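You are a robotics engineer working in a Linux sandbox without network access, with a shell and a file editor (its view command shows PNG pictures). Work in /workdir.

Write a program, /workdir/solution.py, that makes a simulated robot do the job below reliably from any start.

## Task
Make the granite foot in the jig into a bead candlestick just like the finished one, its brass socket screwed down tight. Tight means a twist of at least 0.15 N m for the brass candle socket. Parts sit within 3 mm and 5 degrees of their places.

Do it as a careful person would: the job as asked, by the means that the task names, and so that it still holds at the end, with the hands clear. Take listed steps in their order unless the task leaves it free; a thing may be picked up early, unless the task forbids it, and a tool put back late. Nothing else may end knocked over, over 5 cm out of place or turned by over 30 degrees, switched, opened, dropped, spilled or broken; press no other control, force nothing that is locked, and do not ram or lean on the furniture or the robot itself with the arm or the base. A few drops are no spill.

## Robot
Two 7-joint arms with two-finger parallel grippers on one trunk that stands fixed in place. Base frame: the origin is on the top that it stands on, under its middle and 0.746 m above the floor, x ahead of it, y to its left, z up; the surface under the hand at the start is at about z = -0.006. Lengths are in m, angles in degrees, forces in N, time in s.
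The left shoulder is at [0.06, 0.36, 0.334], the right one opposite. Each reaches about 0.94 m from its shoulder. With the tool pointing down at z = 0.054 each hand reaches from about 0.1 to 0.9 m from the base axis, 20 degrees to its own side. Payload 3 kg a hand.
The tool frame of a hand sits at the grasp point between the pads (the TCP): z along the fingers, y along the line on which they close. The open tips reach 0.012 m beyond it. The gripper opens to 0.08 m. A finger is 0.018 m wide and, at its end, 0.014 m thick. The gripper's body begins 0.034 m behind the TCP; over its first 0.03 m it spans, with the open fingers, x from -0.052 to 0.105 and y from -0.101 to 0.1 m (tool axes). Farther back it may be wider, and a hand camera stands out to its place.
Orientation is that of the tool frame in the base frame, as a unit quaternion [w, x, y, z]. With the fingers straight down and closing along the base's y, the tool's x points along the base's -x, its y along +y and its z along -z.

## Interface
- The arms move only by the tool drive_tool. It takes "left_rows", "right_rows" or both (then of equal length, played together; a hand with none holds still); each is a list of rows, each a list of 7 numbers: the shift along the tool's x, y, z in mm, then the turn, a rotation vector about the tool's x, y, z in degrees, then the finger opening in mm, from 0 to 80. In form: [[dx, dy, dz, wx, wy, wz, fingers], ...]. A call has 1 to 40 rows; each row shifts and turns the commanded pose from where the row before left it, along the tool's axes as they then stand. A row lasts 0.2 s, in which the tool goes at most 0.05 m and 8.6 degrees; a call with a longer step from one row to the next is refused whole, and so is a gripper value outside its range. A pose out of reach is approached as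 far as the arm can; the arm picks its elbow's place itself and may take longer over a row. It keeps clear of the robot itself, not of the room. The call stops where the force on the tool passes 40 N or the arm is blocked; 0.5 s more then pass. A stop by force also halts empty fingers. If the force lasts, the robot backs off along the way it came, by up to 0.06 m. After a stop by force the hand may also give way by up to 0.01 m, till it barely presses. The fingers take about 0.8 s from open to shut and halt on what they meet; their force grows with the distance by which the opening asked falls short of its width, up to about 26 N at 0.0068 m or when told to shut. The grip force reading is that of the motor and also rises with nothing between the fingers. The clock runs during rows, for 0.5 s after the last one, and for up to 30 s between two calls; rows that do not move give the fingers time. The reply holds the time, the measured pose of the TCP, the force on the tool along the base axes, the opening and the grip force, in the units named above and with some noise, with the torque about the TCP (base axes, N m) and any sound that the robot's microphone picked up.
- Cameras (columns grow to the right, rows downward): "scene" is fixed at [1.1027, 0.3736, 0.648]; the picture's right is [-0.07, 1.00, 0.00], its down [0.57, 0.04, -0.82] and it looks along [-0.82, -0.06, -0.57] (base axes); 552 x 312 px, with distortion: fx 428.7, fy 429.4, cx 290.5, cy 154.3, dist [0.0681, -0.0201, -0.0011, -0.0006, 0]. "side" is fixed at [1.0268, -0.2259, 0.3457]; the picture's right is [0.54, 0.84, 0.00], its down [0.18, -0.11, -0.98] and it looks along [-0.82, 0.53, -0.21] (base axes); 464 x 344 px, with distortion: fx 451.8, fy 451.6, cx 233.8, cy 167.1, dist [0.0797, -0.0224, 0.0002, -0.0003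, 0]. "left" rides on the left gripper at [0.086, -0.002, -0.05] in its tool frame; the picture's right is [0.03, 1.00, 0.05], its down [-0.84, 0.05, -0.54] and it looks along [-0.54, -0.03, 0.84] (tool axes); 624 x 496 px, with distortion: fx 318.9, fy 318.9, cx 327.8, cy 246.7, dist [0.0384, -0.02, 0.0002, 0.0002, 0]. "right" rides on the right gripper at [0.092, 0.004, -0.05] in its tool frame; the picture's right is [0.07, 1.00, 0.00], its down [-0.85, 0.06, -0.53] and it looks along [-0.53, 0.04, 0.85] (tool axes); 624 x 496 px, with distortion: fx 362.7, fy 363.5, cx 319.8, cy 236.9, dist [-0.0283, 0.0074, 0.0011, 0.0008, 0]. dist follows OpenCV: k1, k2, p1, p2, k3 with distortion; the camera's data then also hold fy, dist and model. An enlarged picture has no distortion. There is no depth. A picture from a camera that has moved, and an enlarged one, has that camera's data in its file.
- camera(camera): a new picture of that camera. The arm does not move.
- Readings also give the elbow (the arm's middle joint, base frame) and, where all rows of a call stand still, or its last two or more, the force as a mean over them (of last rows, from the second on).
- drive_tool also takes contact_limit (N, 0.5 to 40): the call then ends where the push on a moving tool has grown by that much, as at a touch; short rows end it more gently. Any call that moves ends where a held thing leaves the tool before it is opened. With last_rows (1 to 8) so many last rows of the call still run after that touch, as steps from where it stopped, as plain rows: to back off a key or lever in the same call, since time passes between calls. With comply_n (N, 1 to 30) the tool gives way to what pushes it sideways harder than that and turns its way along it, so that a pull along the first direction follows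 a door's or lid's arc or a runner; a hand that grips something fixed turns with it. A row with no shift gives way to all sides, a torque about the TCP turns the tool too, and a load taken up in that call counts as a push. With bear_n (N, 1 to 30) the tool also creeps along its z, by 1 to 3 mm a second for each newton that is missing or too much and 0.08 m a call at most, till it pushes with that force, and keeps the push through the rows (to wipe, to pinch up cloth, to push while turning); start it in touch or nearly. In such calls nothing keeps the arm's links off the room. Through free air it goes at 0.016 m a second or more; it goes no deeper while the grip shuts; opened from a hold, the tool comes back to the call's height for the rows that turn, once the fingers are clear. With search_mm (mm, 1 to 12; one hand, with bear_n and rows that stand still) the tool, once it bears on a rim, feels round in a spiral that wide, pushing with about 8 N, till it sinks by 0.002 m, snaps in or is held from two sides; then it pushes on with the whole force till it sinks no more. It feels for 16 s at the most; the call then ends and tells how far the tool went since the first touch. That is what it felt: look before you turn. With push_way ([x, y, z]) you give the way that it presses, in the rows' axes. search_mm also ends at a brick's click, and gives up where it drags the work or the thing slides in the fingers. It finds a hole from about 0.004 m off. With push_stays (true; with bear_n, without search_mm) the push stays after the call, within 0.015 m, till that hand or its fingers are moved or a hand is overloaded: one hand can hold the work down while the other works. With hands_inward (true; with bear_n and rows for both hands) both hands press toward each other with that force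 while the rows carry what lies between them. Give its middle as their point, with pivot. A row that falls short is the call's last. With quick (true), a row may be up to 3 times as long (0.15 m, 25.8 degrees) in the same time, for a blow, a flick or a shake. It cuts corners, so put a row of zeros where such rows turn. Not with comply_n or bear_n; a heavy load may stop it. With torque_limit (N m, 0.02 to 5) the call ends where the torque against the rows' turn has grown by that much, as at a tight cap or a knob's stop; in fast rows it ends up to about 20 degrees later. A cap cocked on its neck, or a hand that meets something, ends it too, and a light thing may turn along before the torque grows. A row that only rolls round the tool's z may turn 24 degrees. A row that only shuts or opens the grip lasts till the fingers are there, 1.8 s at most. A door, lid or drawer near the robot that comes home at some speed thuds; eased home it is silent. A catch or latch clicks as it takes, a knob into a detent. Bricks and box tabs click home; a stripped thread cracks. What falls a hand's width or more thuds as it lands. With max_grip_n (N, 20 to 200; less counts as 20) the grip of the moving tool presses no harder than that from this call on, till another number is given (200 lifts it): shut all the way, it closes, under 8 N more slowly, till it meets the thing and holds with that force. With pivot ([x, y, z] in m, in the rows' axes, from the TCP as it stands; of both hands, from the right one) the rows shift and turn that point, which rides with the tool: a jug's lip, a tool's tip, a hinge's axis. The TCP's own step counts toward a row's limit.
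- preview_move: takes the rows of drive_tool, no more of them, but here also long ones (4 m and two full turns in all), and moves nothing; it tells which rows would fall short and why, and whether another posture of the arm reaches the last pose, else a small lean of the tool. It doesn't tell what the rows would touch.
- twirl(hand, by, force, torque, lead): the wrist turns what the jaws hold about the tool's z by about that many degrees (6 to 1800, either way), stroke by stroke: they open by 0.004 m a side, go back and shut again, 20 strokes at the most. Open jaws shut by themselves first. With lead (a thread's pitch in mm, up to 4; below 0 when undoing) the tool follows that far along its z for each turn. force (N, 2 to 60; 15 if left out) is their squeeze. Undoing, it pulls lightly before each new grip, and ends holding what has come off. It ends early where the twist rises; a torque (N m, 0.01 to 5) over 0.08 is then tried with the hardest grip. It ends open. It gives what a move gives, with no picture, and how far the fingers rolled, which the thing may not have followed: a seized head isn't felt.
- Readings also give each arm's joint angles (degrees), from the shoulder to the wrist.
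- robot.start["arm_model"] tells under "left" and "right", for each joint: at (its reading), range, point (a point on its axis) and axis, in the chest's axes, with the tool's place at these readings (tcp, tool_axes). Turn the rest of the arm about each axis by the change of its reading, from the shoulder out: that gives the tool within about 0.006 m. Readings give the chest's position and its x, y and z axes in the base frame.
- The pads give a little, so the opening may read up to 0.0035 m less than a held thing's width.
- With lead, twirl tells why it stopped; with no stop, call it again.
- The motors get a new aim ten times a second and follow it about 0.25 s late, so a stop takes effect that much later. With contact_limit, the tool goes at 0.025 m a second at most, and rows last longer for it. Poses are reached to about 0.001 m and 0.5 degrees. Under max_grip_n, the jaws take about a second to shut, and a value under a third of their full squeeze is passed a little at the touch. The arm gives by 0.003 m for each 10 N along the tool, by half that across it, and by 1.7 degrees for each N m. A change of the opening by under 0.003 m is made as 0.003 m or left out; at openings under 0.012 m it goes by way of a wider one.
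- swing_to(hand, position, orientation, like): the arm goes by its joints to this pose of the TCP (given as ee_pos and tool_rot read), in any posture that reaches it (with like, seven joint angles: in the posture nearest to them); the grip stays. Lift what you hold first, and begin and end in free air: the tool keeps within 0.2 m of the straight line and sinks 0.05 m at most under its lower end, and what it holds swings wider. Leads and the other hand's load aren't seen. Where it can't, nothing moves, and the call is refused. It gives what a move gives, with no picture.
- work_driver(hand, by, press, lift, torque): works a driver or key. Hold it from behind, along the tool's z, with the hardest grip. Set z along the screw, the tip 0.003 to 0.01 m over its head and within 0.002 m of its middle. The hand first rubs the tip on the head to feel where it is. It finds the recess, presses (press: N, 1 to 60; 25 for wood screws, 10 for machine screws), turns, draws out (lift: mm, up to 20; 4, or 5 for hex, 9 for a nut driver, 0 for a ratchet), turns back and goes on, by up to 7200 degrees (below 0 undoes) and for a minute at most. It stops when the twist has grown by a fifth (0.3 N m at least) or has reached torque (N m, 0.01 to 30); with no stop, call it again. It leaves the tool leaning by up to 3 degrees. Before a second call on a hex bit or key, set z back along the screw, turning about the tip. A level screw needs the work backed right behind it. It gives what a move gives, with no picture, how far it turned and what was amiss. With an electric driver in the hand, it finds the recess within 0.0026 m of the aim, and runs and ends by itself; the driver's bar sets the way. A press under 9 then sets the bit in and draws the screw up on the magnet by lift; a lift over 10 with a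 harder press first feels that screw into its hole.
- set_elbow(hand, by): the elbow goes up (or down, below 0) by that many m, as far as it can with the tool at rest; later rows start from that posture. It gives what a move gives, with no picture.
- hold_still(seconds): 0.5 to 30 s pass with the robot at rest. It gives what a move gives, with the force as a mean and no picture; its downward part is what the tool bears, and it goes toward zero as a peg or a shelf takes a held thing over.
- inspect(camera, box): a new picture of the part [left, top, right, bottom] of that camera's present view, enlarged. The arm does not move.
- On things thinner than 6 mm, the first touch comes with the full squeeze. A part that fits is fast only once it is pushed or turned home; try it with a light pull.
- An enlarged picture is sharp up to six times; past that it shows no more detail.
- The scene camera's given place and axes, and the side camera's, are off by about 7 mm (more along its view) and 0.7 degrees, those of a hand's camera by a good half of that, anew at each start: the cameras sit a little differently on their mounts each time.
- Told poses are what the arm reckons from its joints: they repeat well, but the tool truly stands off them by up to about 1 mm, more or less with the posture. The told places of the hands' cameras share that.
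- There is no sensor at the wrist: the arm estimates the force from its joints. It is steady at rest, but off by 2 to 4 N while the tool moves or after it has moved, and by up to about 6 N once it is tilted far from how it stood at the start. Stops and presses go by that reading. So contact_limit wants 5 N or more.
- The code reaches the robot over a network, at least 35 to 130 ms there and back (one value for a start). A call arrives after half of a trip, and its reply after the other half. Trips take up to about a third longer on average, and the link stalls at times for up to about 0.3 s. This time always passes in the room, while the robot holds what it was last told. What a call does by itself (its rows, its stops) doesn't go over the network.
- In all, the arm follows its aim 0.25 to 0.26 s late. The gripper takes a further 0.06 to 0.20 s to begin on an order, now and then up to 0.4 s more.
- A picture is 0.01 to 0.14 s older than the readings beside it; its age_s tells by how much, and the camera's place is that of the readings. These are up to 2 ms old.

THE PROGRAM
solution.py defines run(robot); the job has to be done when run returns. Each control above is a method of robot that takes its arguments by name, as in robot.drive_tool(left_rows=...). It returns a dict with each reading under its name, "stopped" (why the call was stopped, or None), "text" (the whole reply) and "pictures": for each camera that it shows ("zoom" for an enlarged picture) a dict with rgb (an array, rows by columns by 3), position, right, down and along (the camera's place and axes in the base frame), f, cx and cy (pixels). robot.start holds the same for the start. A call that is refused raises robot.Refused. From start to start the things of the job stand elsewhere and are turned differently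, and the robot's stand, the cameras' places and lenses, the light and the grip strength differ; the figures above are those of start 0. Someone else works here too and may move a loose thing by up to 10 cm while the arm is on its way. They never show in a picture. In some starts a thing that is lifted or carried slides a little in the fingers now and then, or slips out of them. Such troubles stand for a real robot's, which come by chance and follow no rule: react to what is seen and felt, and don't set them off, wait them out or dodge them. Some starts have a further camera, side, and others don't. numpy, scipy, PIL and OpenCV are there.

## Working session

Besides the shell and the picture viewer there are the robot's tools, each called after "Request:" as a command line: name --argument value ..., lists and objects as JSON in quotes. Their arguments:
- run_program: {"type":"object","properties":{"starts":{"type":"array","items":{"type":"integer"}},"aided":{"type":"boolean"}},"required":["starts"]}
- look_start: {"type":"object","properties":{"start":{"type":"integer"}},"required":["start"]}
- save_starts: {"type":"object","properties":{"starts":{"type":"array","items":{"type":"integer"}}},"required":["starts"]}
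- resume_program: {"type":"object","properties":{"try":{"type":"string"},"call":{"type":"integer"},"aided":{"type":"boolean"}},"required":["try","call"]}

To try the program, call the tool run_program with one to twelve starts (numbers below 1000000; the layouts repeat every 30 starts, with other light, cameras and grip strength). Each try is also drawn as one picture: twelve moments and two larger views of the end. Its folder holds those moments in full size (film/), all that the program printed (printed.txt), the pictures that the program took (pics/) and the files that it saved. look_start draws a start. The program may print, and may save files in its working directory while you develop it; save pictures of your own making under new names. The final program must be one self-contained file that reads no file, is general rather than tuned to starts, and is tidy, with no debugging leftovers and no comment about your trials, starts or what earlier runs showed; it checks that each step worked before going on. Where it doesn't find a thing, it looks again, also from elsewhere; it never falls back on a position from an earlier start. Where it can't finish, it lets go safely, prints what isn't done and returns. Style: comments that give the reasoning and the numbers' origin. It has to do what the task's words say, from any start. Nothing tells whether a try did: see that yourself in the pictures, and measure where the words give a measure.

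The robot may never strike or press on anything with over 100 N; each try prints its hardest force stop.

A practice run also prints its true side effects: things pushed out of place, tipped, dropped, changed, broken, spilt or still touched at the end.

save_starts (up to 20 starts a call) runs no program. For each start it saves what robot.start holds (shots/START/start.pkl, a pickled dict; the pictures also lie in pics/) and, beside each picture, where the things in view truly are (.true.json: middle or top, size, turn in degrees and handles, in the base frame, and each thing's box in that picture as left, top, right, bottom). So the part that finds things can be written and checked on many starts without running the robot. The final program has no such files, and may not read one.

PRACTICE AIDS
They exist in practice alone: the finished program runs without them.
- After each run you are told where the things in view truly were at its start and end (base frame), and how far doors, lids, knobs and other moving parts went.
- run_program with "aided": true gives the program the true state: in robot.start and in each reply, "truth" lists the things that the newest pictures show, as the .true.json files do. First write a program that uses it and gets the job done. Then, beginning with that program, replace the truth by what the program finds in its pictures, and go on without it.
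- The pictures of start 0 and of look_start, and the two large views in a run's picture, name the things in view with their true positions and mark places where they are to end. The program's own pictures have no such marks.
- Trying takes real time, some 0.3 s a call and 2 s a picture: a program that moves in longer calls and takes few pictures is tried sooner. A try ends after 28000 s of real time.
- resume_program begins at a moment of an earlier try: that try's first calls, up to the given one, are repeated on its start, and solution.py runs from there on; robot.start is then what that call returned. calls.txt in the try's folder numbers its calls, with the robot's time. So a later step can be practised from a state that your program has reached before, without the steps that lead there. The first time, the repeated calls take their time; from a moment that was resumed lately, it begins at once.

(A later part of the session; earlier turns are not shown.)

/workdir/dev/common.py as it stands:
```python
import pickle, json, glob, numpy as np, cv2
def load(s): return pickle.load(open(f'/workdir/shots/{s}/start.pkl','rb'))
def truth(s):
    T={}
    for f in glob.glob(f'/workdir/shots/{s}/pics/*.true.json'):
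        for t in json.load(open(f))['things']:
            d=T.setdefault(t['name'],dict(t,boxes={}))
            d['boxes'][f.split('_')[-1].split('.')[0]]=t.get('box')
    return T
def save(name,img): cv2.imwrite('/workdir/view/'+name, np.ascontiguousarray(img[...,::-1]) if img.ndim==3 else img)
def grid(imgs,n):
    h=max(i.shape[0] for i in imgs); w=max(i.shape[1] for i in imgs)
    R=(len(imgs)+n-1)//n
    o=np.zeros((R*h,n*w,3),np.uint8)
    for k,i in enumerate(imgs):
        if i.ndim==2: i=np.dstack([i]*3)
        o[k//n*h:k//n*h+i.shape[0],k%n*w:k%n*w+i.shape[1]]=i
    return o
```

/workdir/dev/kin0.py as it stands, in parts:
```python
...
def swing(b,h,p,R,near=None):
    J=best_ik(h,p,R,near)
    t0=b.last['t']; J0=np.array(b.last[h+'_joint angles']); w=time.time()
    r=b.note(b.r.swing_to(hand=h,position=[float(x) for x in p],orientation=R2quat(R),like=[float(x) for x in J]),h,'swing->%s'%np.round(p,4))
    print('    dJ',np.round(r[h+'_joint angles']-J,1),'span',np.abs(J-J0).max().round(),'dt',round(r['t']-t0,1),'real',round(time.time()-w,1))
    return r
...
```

View /workdir/view/log.png

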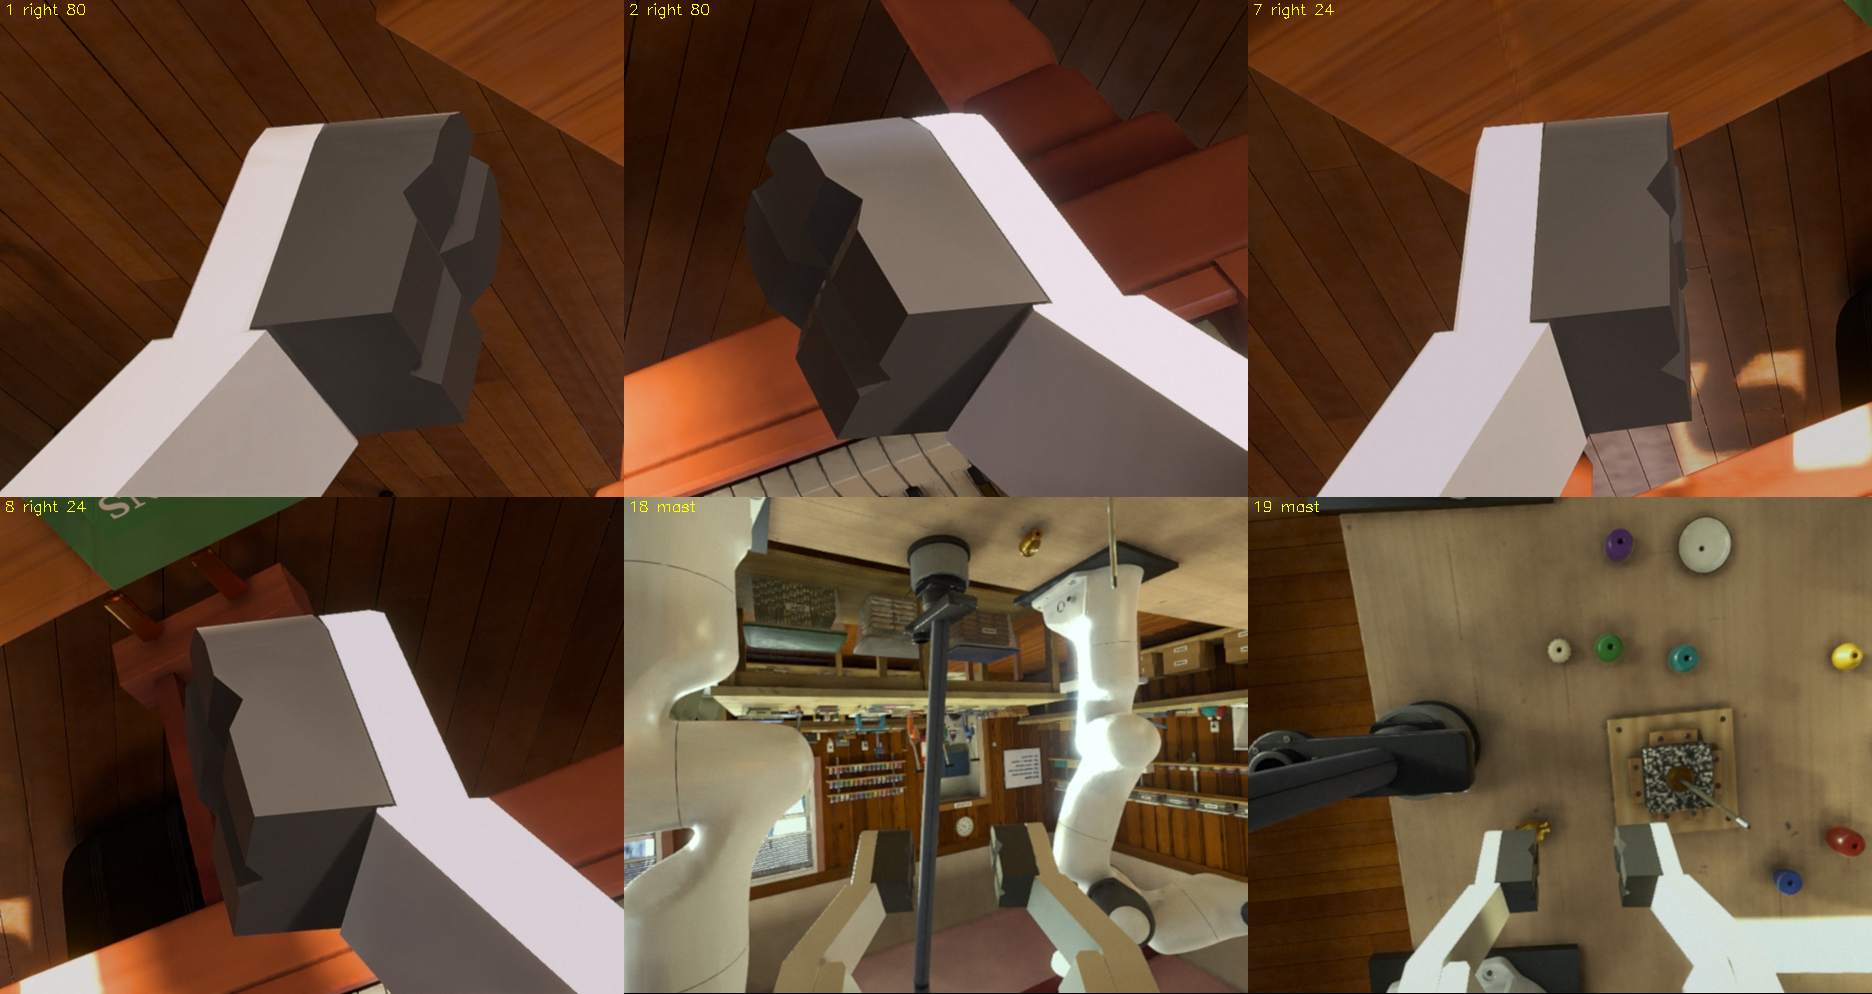

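```bash
mkdir -p /workdir/src && cd /workdir/src && cat > 00_head.py <<'E'
"""Build a bead candlestick like the finished sample and screw its socket down."""

import itertools
from dataclasses import dataclass

import cv2
import numpy as np
from scipy import ndimage
from scipy.spatial.transform import Rotation

MM = 0.001
UP = np.array([0.0, 0.0, 1.0])
HANDS = ("left", "right")


class Setback(Exception):
    """A step did not work; the message says what was seen or felt."""


def unit(v):
    v = np.asarray(v, float)
    return v / (np.linalg.norm(v, axis=-1, keepdims=True) + 1e-12)


def turn(axis, degrees):
    """Rotation matrix about an axis."""
    return Rotation.from_rotvec(unit(axis) * np.radians(degrees)).as_matrix()


def angle_between(a, b):
    return np.degrees(np.arccos(np.clip(unit(a) @ unit(b), -1, 1)))


def frame_about(axis):
    """Some right-handed frame whose third column is the axis."""
    axis = unit(axis)
    first = unit(np.cross([0, 1, 0] if abs(axis[2]) > 0.7 else UP, axis))
    return np.column_stack([first, np.cross(axis, first), axis])


def tool_rotation(yaw, tilt):
    """Fingers down, turned by yaw about the vertical, then tilted about their
    closing line. A positive tilt lifts the camera; at 33 degrees it looks straight down."""
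    return turn(UP, yaw) @ np.diag([-1.0, 1.0, -1.0]) @ turn([0, 1, 0], tilt)


E
cat > 20_vision.py <<'E'
# ---------------------------------------------------------------------------
# Pictures and edge fitting
# ---------------------------------------------------------------------------

class View:
    """One picture with its camera. The rows of axes are right, down and along."""

    def __init__(self, picture, mount_error=None):
        self.rgb = np.ascontiguousarray(picture["rgb"], np.uint8)
        self.eye = np.array(picture["position"], float)
        told = np.array([picture["right"], picture["down"], picture["along"]], float)
        self.axes = Rotation.from_matrix(told).as_matrix()
        if mount_error is not None:
            self.eye = self.eye + mount_error[:3] @ self.axes
            self.axes = Rotation.from_rotvec(mount_error[3:]).as_matrix().T @ self.axes
        self.focal = np.array([picture["f"], picture.get("fy") or picture["f"]], float)
        self.middle = np.array([picture["cx"], picture["cy"]], float)
        dist = picture.get("dist")
        self.dist = np.zeros(5) if dist is None else np.array(dist, float)
        self.size = np.array(self.rgb.shape[1::-1])
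        self._edges = {}

    def _distort(self, xy):
        k1, k2, p1, p2, k3 = self.dist
        x, y = xy[..., 0], xy[..., 1]
        r2 = np.minimum(x * x + y * y, 2.0)     # the polynomial folds back far outside the picture
        gain = 1 + r2 * (k1 + r2 * (k2 + r2 * k3))
        return np.stack([x * gain + 2 * p1 * x * y + p2 * (r2 + 2 * x * x),
                         y * gain + p1 * (r2 + 2 * y * y) + 2 * p2 * x * y], -1)

    def project(self, points):
        local = (np.asarray(points, float) - self.eye) @ self.axes.T
        xy = local[..., :2] / np.maximum(local[..., 2:], 1e-4)
        return (self._distort(xy) if self.dist.any() else xy) * self.focal + self.middle

    def rays(self, pixels):
        seen = (np.asarray(pixels, float) - self.middle) / self.focal
        xy = seen.copy()
        for _ in range(6):
            xy += seen - self._distort(xy)
        return unit(np.concatenate([xy, np.ones_like(xy[..., :1])], -1) @ self.axes)

    def on_level(self, pixels, z):
        """Where the rays through these pixels meet the horizontal plane at height z."""
        rays = self.rays(pixels)
        return self.eye + rays * ((z - self.eye[2]) / np.minimum(rays[..., 2:], -1e-3))

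    def holds(self, pixels, border=2):
        return np.all((pixels >= border) & (pixels <= self.size - 1 - border), -1)

    def pixels_per_metre(self, point):
        return self.focal[0] / max((np.asarray(point) - self.eye) @ self.axes[2], 1e-3)

    def colours(self, points):
        return sample(self.rgb, self.project(points)).astype(float)

    def edges(self, blur):
        """Per pixel: cosine and sine of twice the edge normal's angle, and the edge's strength.
        Doubling the angle drops the edge's sign, which depends on light and background."""
        if blur not in self._edges:
            # The square root evens out contrast between shade and sunlight.
            image = cv2.GaussianBlur(np.sqrt(self.rgb.astype(np.float32) + 12), (0, 0), blur)
            gx = cv2.Scharr(image, -1, 1, 0) * (blur / 32)
            gy = cv2.Scharr(image, -1, 0, 1) * (blur / 32)
            c, s = (gx * gx - gy * gy).sum(2), 2 * (gx * gy).sum(2)
            power = np.hypot(c, s) + 1e-9
            self._edges[blur] = np.dstack([c / power, s / power, np.sqrt(power)])
        return self._edges[blur]


FAINT_EDGE = 0.12       # strength of a step of about four grey levels, a little over the grain


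def sample(image, pixels):
    """Bilinear samples of an image at pixel places of any shape."""
    flat = np.asarray(pixels, np.float32).reshape(-1, 2)
    padded = np.resize(flat, (len(flat) // 1024 + 1, 1024, 2))     # remap wants a modest 2-D map
    values = cv2.remap(image, padded, None, cv2.INTER_LINEAR)
    return values.reshape(-1, *image.shape[2:])[:len(flat)].reshape(*pixels.shape[:-1], *image.shape[2:])


def outline_in(view, points, tangents):
    """Pixels and picture normals of model edges."""
    pixels = view.project(points)
    along = unit(view.project(points + 1e-4 * tangents) - pixels)
    return pixels, along[..., ::-1] * [1, -1]


def alignment(view, pixels, normals, blur):
    """How well the picture's edges run along the model's (-1 to 1), and their strength."""
    found = sample(view.edges(blur), pixels)
    nx, ny = normals[..., 0], normals[..., 1]
    return found[..., 0] * (nx * nx - ny * ny) + found[..., 1] * 2 * nx * ny, found[..., 2]


def agreement(view, pixels, normals, blur):
    """Mean support for an outline: near 1 on the real thing, near 0 on clutter or a bare top."""
    aligned, strength = alignment(view, pixels, normals, blur)
    return (aligned ** 3 * strength ** 2 / (strength ** 2 + FAINT_EDGE ** 2)).mean(-1)


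def nearest_edges(view, pixels, normals, reach):
    """Offset along each normal to the like-running edges within about reach pixels,
    and a weight (0 to 1) that says how surely there is one."""
    blur = 1.0 if reach < 3 else 1.6
    step = max(0.5, reach / 8)
    offsets = np.arange(-2.5 * reach - step, 2.5 * reach + 1.5 * step, step)
    places = pixels[:, None] + offsets[:, None] * normals[:, None]
    aligned, strength = alignment(view, places, normals[:, None], blur)
    before, here, after = strength[:, :-2], strength[:, 1:-1], strength[:, 2:]
    peak = (here > before) & (here >= after) & view.holds(places[:, 1:-1])
    at = offsets[1:-1] + step * np.clip(0.5 * (after - before) / (2 * here - before - after + 1e-9), -0.5, 0.5)
    weight = (peak * np.maximum(aligned[:, 1:-1], 0) ** 4 * here ** 2 / (here ** 2 + FAINT_EDGE ** 2)
              * np.exp(-0.5 * (at / reach) ** 2))
    share = weight ** 2
    return (share * at).sum(1) / (share.sum(1) + 1e-12), weight.max(1)


def fit_edges(views, model, place, spread, reaches):
    """Pull a model's edges onto those of the pictures (Gauss-Newton with a narrowing search).

    model(x, view) gives the visible edge points and tangents in the model's own frame and
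    place(x, points, view) puts them into the room. The parameters x start at zero, with spread as
    their prior standard deviation. reaches are the search widths in metres, one per round.
    Returns x and the share of the outline that was found."""
    spread = np.asarray(spread, float)
    x, found = np.zeros(len(spread)), 0.0
    for reach in reaches:
        normal_matrix, pull, weights = np.eye(len(x)), -x / spread, []
        for view in views:
            own, tangents = model(x, view)
            if len(own) == 0:
                continue
            points = place(x, own, view)
            pixels, normals = outline_in(view, points, place(x, own + tangents, view) - points)
            width = max(0.9, reach * view.pixels_per_metre(points.mean(0)))
            offset, weight = nearest_edges(view, pixels, normals, width)
            slopes = np.column_stack([
                ((view.project(place(x + nudge, own, view)) - pixels) * normals).sum(1) / 0.01
                for nudge in np.diag(spread * 0.01)])
            trust = weight / (0.7 * width) ** 2
            normal_matrix += slopes.T @ (slopes * trust[:, None])
            pull += slopes.T @ (offset * trust)
            weights.append(weight[view.holds(pixels)])
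        weights = np.concatenate(weights) if weights else np.zeros(0)
        if len(weights) < 12:
            return x, 0.0
        x, found = x + spread * np.linalg.solve(normal_matrix, pull), weights.mean()
    return x, found


def narrowing(first, last=0.1 * MM):
    """Search widths that shrink by about a third per round, with a repeat at the end."""
    rounds = max(2, int(np.log(first / last) / np.log(1.45)) + 2)
    return [*np.geomspace(first, last, rounds), last]


E
cd ../dev && cat > padfit.py <<'E'
exec(open('../src/00_head.py').read()); exec(open('../src/20_vision.py').read())
from common import *
def q2R(q): return Rotation.from_quat([q[1],q[2],q[3],q[0]]).as_matrix()
L=pickle.load(open('../runs/012_start7/log.pkl','rb'))
G0=np.array([8.75,-5.4,9.3,14.0,7.0,10.6,0.6,6.2,2.8,0.0])*MM
def lines(G):
    hx,zb,t,to,xt,zt,g0,g1,gx,dy=G
    return np.array([[(hx,t,zb+.001),(hx,t,0.007)],[(hx,.001,zb),(hx,t-.001,zb)],[(hx,0,zb+.0005),(hx,0,g0-.0005)],[(hx-.0005,0,zb),(gx+.0005,0,zb)],[(-hx+.0005,0,zb),(-gx-.0005,0,zb)],
      [(-hx,0.0005,zb),(-hx,0.007,zb)],[(xt,.001,zt),(xt,t-.001,zt)],[(hx-.0005,0,g0),(gx+.0005,0,g0)],[(hx-.0005,0,g1),(gx+.0005,0,g1)],[(-hx,0,zb+.0005),(-hx,0,g0-.0005)]])+[0,dy,0]
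ims=[]
for h,idx in (('right',[1,2,4,5,7,8]),('left',[10,11,13,14,16,17])):
    V=[]
    for i in idx:
        r=L[i][1]; v=View(r['pictures']['zoom']); v.w=r['pose'][h+'_width']; v.p=np.array(r['pose'][h+'_ee_pos']); v.R=q2R(r['pose'][h+'_tool_rot']); v.sg=-1 if i%3==1 else 1; V.append(v)
        print(v.w,((v.eye-v.p)@v.R*1000).round(2), np.degrees(Rotation.from_matrix(v.axes@v.R).as_rotvec()).round(2))
    def model(x,v):
        k,t=np.meshgrid(np.arange(10),np.linspace(0,1,8)); return np.stack([k.ravel(),t.ravel(),0*t.ravel()],1),np.tile([0,1.,0],(80,1))*100
    def place(x,own,v):
        Ls=lines(G0+x[6:])[own[:,0].astype(int)]; P=Ls[:,0]+(Ls[:,1]-Ls[:,0])*own[:,1:2]
        P=(P+[0,v.w/2,0])*[1,v.sg,1]; W=v.p+P@v.R.T
        loc=((W-v.eye)@v.axes.T-x[:3])@Rotation.from_rotvec(x[3:6]).as_matrix()
        return v.eye+loc@v.axes
    best=None
    for d in itertools.product((-3,0,3),(-3,0,3),(-4,0,4)):
        o=np.zeros(16);o[:3]=np.array(d)*MM
        x,f=fit_edges(V,model,lambda x,a,v:place(x+o,a,v),[.004]*3+[.007]*3+[.0003,1e-7]+[.0003]*8,narrowing(1.5*MM,0.06*MM))
        if best is None or f>best[1]: best=(x+o,f)
    x,f=best; print(h,f,(x[:3]*1000).round(2),np.degrees(x[3:6]).round(2),((G0+x[6:])*1000).round(2))
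    for v in V[:2]:
        im=v.rgb.copy()
        for u in v.project(place(x,model(x,v)[0],v)): cv2.circle(im,tuple(np.round(u).astype(int)),1,(0,255,0),-1)
        ims.append(im[60:470,80:560])
save('o.png',grid(ims,4))
v=View(L[18][1]['pictures']['left'])
def atmast(px):
    r=v.rays(np.array(px)-[624,496]); n=unit(v.eye*[1,1,0]); t=-(v.eye@n)/(r@n); P=v.eye+r*t; return np.round([np.cross(n,UP)@P,P[2]],3)
for px in [(907,551),(971,553),(910,575),(969,578),(918,590),(960,590),(927,700),(946,700),(915,985),(930,985),(906,630),(977,608)]: print(px,atmast(px))
v=View(L[19][1]['pictures']['left'])
for px,z in [((1470,730),0.105),((1476,790),0.105),((1250,750),0.11),((1481,745),0),((1578,945),0),((1370,953),0),((1607,718),0),((1732,709),0),((1739,827),0)]: print(px,v.on_level(np.array(px)-[1248,496],z).round(3))
E
python3 padfit.py; python3 -c "
from common import *
save('o2.png',grid([load(s)['pictures']['side']['rgb'] for s in (3,4,11,20,22,13)],3))"
```

```text
0.08 [ 82.7  -5.2 -45.1] [ 32.09  27.58 -90.53]
0.08 [ 82.7  -5.1 -45.1] [ 32.1   27.58 -90.53]
0.0499 [ 82.7  -5.2 -45. ] [ 32.09  27.58 -90.53]
0.0499 [ 82.7  -5.2 -45.1] [ 32.09  27.58 -90.53]
0.0242 [ 82.7  -5.2 -45. ] [ 32.09  27.58 -90.53]
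0.0242 [ 82.7  -5.2 -45.1] [ 32.09  27.58 -90.53]
right 0.6491007580736484 [-0.33 -1.   -0.12] [ 0.15 -0.21  0.47] [ 8.7  -5.4   9.47 14.    7.27 10.98  1.12  5.62  2.8  -0.19]
0.08 [ 92.9   0.6 -49.4] [ 30.61  30.85 -89.25]
0.08 [ 92.9   0.6 -49.4] [ 30.61  30.85 -89.25]
0.0499 [ 92.9   0.6 -49.4] [ 30.61  30.85 -89.25]
0.0499 [ 92.9   0.6 -49.4] [ 30.61  30.85 -89.25]
0.0242 [ 92.9   0.6 -49.4] [ 30.61  30.85 -89.25]
0.0242 [ 92.9   0.6 -49.4] [ 30.61  30.85 -89.25]
left 0.5853327379022576 [-1.59  1.31  2.14] [-0.04  0.56  0.17] [ 8.72 -5.4   9.46 14.    7.27 10.98  1.12  5.7   2.8  -0.16]
(907, 551) [-0.059 -0.02 ]
(971, 553) [ 0.052 -0.01 ]
(910, 575) [-0.056  0.021]
(969, 578) [0.046 0.033]
(918, 590) [-0.043  0.048]
(960, 590) [0.03  0.053]
(927, 700) [-0.037  0.241]
(946, 700) [-0.003  0.243]
(915, 985) [-0.079  0.727]
(930, 985) [-0.054  0.728]
(906, 630) [-0.068  0.117]
(977, 608) [0.058 0.086]
(1470, 730) [0.075 0.028 0.105]
(1476, 790) [ 0.076 -0.025  0.105]
(1250, 750) [-0.108  0.02   0.11 ]
(1481, 745) [0.055 0.001 0.   ]
(1578, 945) [ 0.158 -0.256  0.   ]
(1370, 953) [-0.102 -0.253  0.   ]
(1607, 718) [0.205 0.025 0.   ]
(1732, 709) [0.348 0.028 0.   ]
(1739, 827) [ 0.356 -0.112  0.   ]
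```

View /workdir/view/o.png

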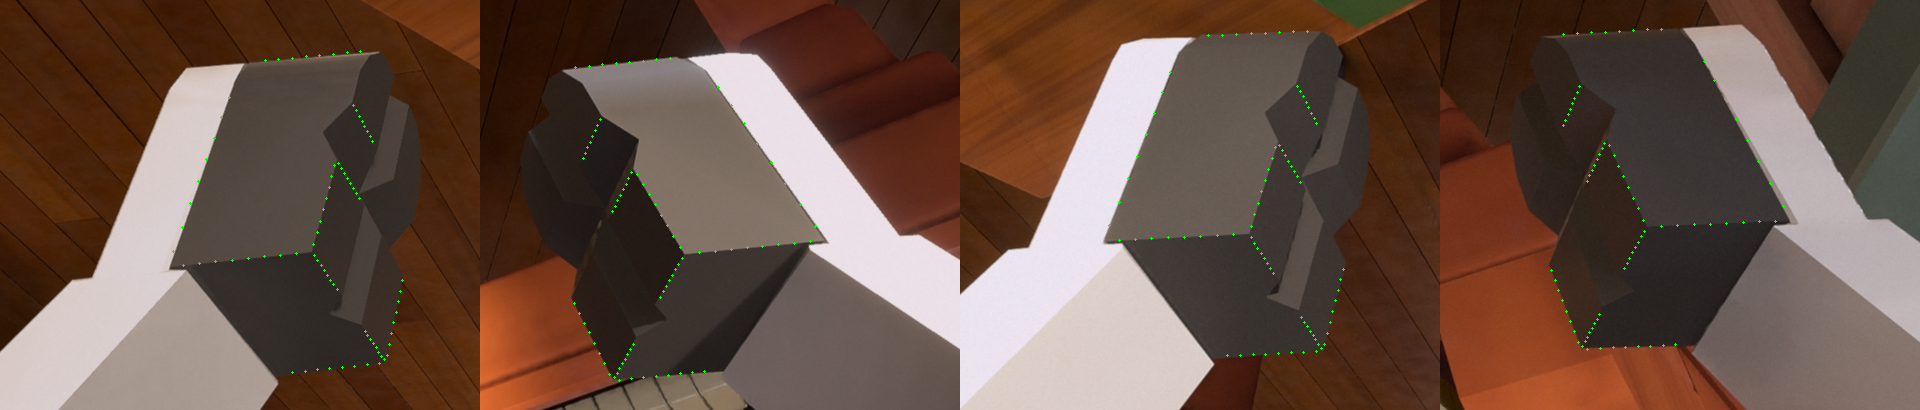

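View /workdir/view/o2.png

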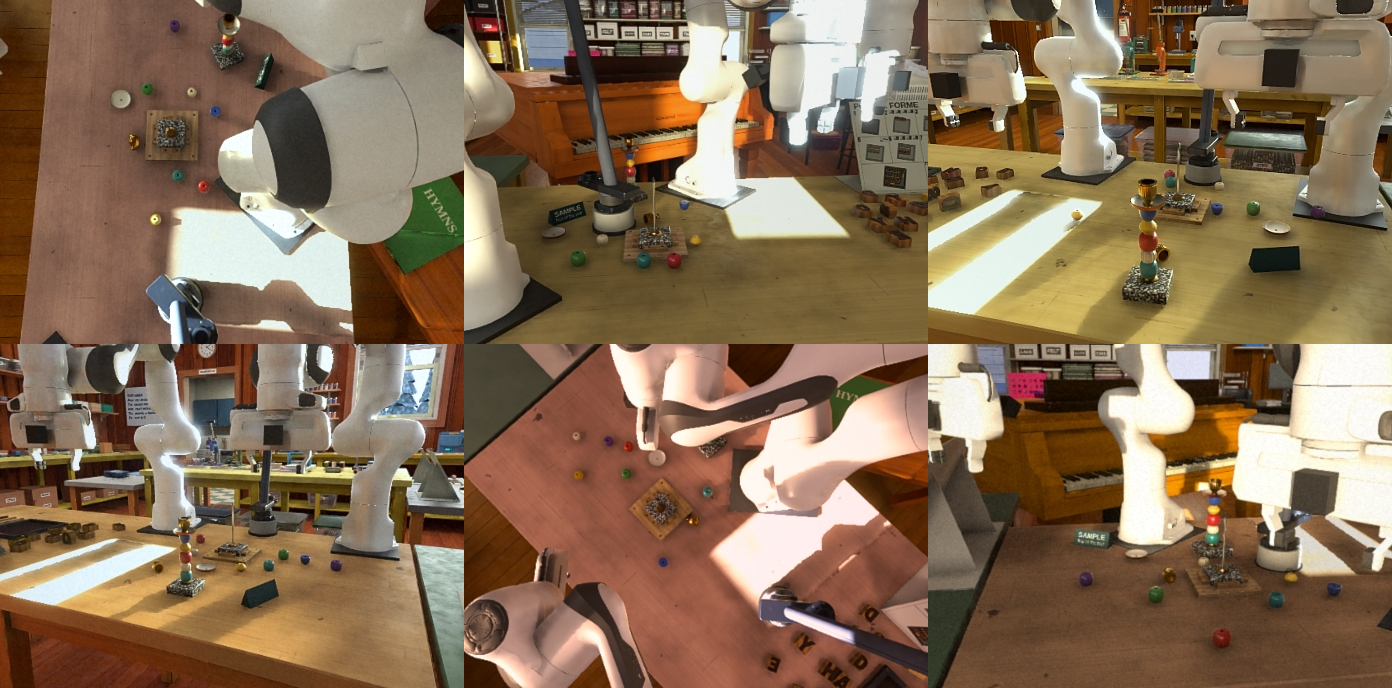

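```bash
cd /workdir; ls; ls src dev runs; cat src/00_head.py; cat src/20_vision.py
```

```text
dev
pics
runs
shots
solution.py
src
start0
view
dev:
common.py
kin0.py
lib0.py
padfit.py
showlog.py
t.py

runs:
003_start0
004_start0
005_start20
006_start20
007_start20
008_start20
009_start20
010_start20
011_start20
012_start7

src:
00_head.py
20_vision.py
"""Build a bead candlestick like the finished sample and screw its socket down."""

import itertools
from dataclasses import dataclass

import cv2
import numpy as np
from scipy import ndimage
from scipy.spatial.transform import Rotation

MM = 0.001
UP = np.array([0.0, 0.0, 1.0])
HANDS = ("left", "right")


class Setback(Exception):
    """A step did not work; the message says what was seen or felt."""


def unit(v):
    v = np.asarray(v, float)
    return v / (np.linalg.norm(v, axis=-1, keepdims=True) + 1e-12)


def turn(axis, degrees):
    """Rotation matrix about an axis."""
    return Rotation.from_rotvec(unit(axis) * np.radians(degrees)).as_matrix()


def angle_between(a, b):
    return np.degrees(np.arccos(np.clip(unit(a) @ unit(b), -1, 1)))


def frame_about(axis):
    """Some right-handed frame whose third column is the axis."""
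    axis = unit(axis)
    first = unit(np.cross([0, 1, 0] if abs(axis[2]) > 0.7 else UP, axis))
    return np.column_stack([first, np.cross(axis, first), axis])


def tool_rotation(yaw, tilt):
    """Fingers down, turned by yaw about the vertical, then tilted about their
    closing line. A positive tilt lifts the camera; at 33 degrees it looks straight down."""
    return turn(UP, yaw) @ np.diag([-1.0, 1.0, -1.0]) @ turn([0, 1, 0], tilt)


# ---------------------------------------------------------------------------
# Pictures and edge fitting
# ---------------------------------------------------------------------------

class View:
    """One picture with its camera. The rows of axes are right, down and along."""

    def __init__(self, picture, mount_error=None):
        self.rgb = np.ascontiguousarray(picture["rgb"], np.uint8)
        self.eye = np.array(picture["position"], float)
        told = np.array([picture["right"], picture["down"], picture["along"]], float)
        self.axes = Rotation.from_matrix(told).as_matrix()
        if mount_error is not None:
            self.eye = self.eye + mount_error[:3] @ self.axes
            self.axes = Rotation.from_rotvec(mount_error[3:]).as_matrix().T @ self.axes
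        self.focal = np.array([picture["f"], picture.get("fy") or picture["f"]], float)
        self.middle = np.array([picture["cx"], picture["cy"]], float)
        dist = picture.get("dist")
        self.dist = np.zeros(5) if dist is None else np.array(dist, float)
        self.size = np.array(self.rgb.shape[1::-1])
        self._edges = {}

    def _distort(self, xy):
        k1, k2, p1, p2, k3 = self.dist
        x, y = xy[..., 0], xy[..., 1]
        r2 = np.minimum(x * x + y * y, 2.0)     # the polynomial folds back far outside the picture
        gain = 1 + r2 * (k1 + r2 * (k2 + r2 * k3))
        return np.stack([x * gain + 2 * p1 * x * y + p2 * (r2 + 2 * x * x),
                         y * gain + p1 * (r2 + 2 * y * y) + 2 * p2 * x * y], -1)

    def project(self, points):
        local = (np.asarray(points, float) - self.eye) @ self.axes.T
        xy = local[..., :2] / np.maximum(local[..., 2:], 1e-4)
        return (self._distort(xy) if self.dist.any() else xy) * self.focal + self.middle

    def rays(self, pixels):
        seen = (np.asarray(pixels, float) - self.middle) / self.focal
        xy = seen.copy()
        for _ in range(6):
            xy += seen - self._distort(xy)
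        return unit(np.concatenate([xy, np.ones_like(xy[..., :1])], -1) @ self.axes)

    def on_level(self, pixels, z):
        """Where the rays through these pixels meet the horizontal plane at height z."""
        rays = self.rays(pixels)
        return self.eye + rays * ((z - self.eye[2]) / np.minimum(rays[..., 2:], -1e-3))

    def holds(self, pixels, border=2):
        return np.all((pixels >= border) & (pixels <= self.size - 1 - border), -1)

    def pixels_per_metre(self, point):
        return self.focal[0] / max((np.asarray(point) - self.eye) @ self.axes[2], 1e-3)

    def colours(self, points):
        return sample(self.rgb, self.project(points)).astype(float)

    def edges(self, blur):
        """Per pixel: cosine and sine of twice the edge normal's angle, and the edge's strength.
        Doubling the angle drops the edge's sign, which depends on light and background."""
        if blur not in self._edges:
            # The square root evens out contrast between shade and sunlight.
            image = cv2.GaussianBlur(np.sqrt(self.rgb.astype(np.float32) + 12), (0, 0), blur)
            gx = cv2.Scharr(image, -1, 1, 0) * (blur / 32)
            gy = cv2.Scharr(image, -1, 0, 1) * (blur / 32)
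            c, s = (gx * gx - gy * gy).sum(2), 2 * (gx * gy).sum(2)
            power = np.hypot(c, s) + 1e-9
            self._edges[blur] = np.dstack([c / power, s / power, np.sqrt(power)])
        return self._edges[blur]


FAINT_EDGE = 0.12       # strength of a step of about four grey levels, a little over the grain


def sample(image, pixels):
    """Bilinear samples of an image at pixel places of any shape."""
    flat = np.asarray(pixels, np.float32).reshape(-1, 2)
    padded = np.resize(flat, (len(flat) // 1024 + 1, 1024, 2))     # remap wants a modest 2-D map
    values = cv2.remap(image, padded, None, cv2.INTER_LINEAR)
    return values.reshape(-1, *image.shape[2:])[:len(flat)].reshape(*pixels.shape[:-1], *image.shape[2:])


def outline_in(view, points, tangents):
    """Pixels and picture normals of model edges."""
    pixels = view.project(points)
    along = unit(view.project(points + 1e-4 * tangents) - pixels)
    return pixels, along[..., ::-1] * [1, -1]


def alignment(view, pixels, normals, blur):
    """How well the picture's edges run along the model's (-1 to 1), and their strength."""
    found = sample(view.edges(blur), pixels)
    nx, ny = normals[..., 0], normals[..., 1]
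    return found[..., 0] * (nx * nx - ny * ny) + found[..., 1] * 2 * nx * ny, found[..., 2]


def agreement(view, pixels, normals, blur):
    """Mean support for an outline: near 1 on the real thing, near 0 on clutter or a bare top."""
    aligned, strength = alignment(view, pixels, normals, blur)
    return (aligned ** 3 * strength ** 2 / (strength ** 2 + FAINT_EDGE ** 2)).mean(-1)


def nearest_edges(view, pixels, normals, reach):
    """Offset along each normal to the like-running edges within about reach pixels,
    and a weight (0 to 1) that says how surely there is one."""
    blur = 1.0 if reach < 3 else 1.6
    step = max(0.5, reach / 8)
    offsets = np.arange(-2.5 * reach - step, 2.5 * reach + 1.5 * step, step)
    places = pixels[:, None] + offsets[:, None] * normals[:, None]
    aligned, strength = alignment(view, places, normals[:, None], blur)
    before, here, after = strength[:, :-2], strength[:, 1:-1], strength[:, 2:]
    peak = (here > before) & (here >= after) & view.holds(places[:, 1:-1])
    at = offsets[1:-1] + step * np.clip(0.5 * (after - before) / (2 * here - before - after + 1e-9), -0.5, 0.5)
    weight = (peak * np.maximum(aligned[:, 1:-1], 0) ** 4 * here ** 2 / (here ** 2 + FAINT_EDGE ** 2)
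              * np.exp(-0.5 * (at / reach) ** 2))
    share = weight ** 2
    return (share * at).sum(1) / (share.sum(1) + 1e-12), weight.max(1)


def fit_edges(views, model, place, spread, reaches):
    """Pull a model's edges onto those of the pictures (Gauss-Newton with a narrowing search).

    model(x, view) gives the visible edge points and tangents in the model's own frame and
    place(x, points, view) puts them into the room. The parameters x start at zero, with spread as
    their prior standard deviation. reaches are the search widths in metres, one per round.
    Returns x and the share of the outline that was found."""
    spread = np.asarray(spread, float)
    x, found = np.zeros(len(spread)), 0.0
    for reach in reaches:
        normal_matrix, pull, weights = np.eye(len(x)), -x / spread, []
        for view in views:
            own, tangents = model(x, view)
            if len(own) == 0:
                continue
            points = place(x, own, view)
            pixels, normals = outline_in(view, points, place(x, own + tangents, view) - points)
            width = max(0.9, reach * view.pixels_per_metre(points.mean(0)))
            offset, weight = nearest_edges(view, pixels, normals, width)
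            slopes = np.column_stack([
                ((view.project(place(x + nudge, own, view)) - pixels) * normals).sum(1) / 0.01
                for nudge in np.diag(spread * 0.01)])
            trust = weight / (0.7 * width) ** 2
            normal_matrix += slopes.T @ (slopes * trust[:, None])
            pull += slopes.T @ (offset * trust)
            weights.append(weight[view.holds(pixels)])
        weights = np.concatenate(weights) if weights else np.zeros(0)
        if len(weights) < 12:
            return x, 0.0
        x, found = x + spread * np.linalg.solve(normal_matrix, pull), weights.mean()
    return x, found


def narrowing(first, last=0.1 * MM):
    """Search widths that shrink by about a third per round, with a repeat at the end."""
    rounds = max(2, int(np.log(first / last) / np.log(1.45)) + 2)
    return [*np.geomspace(first, last, rounds), last]
```

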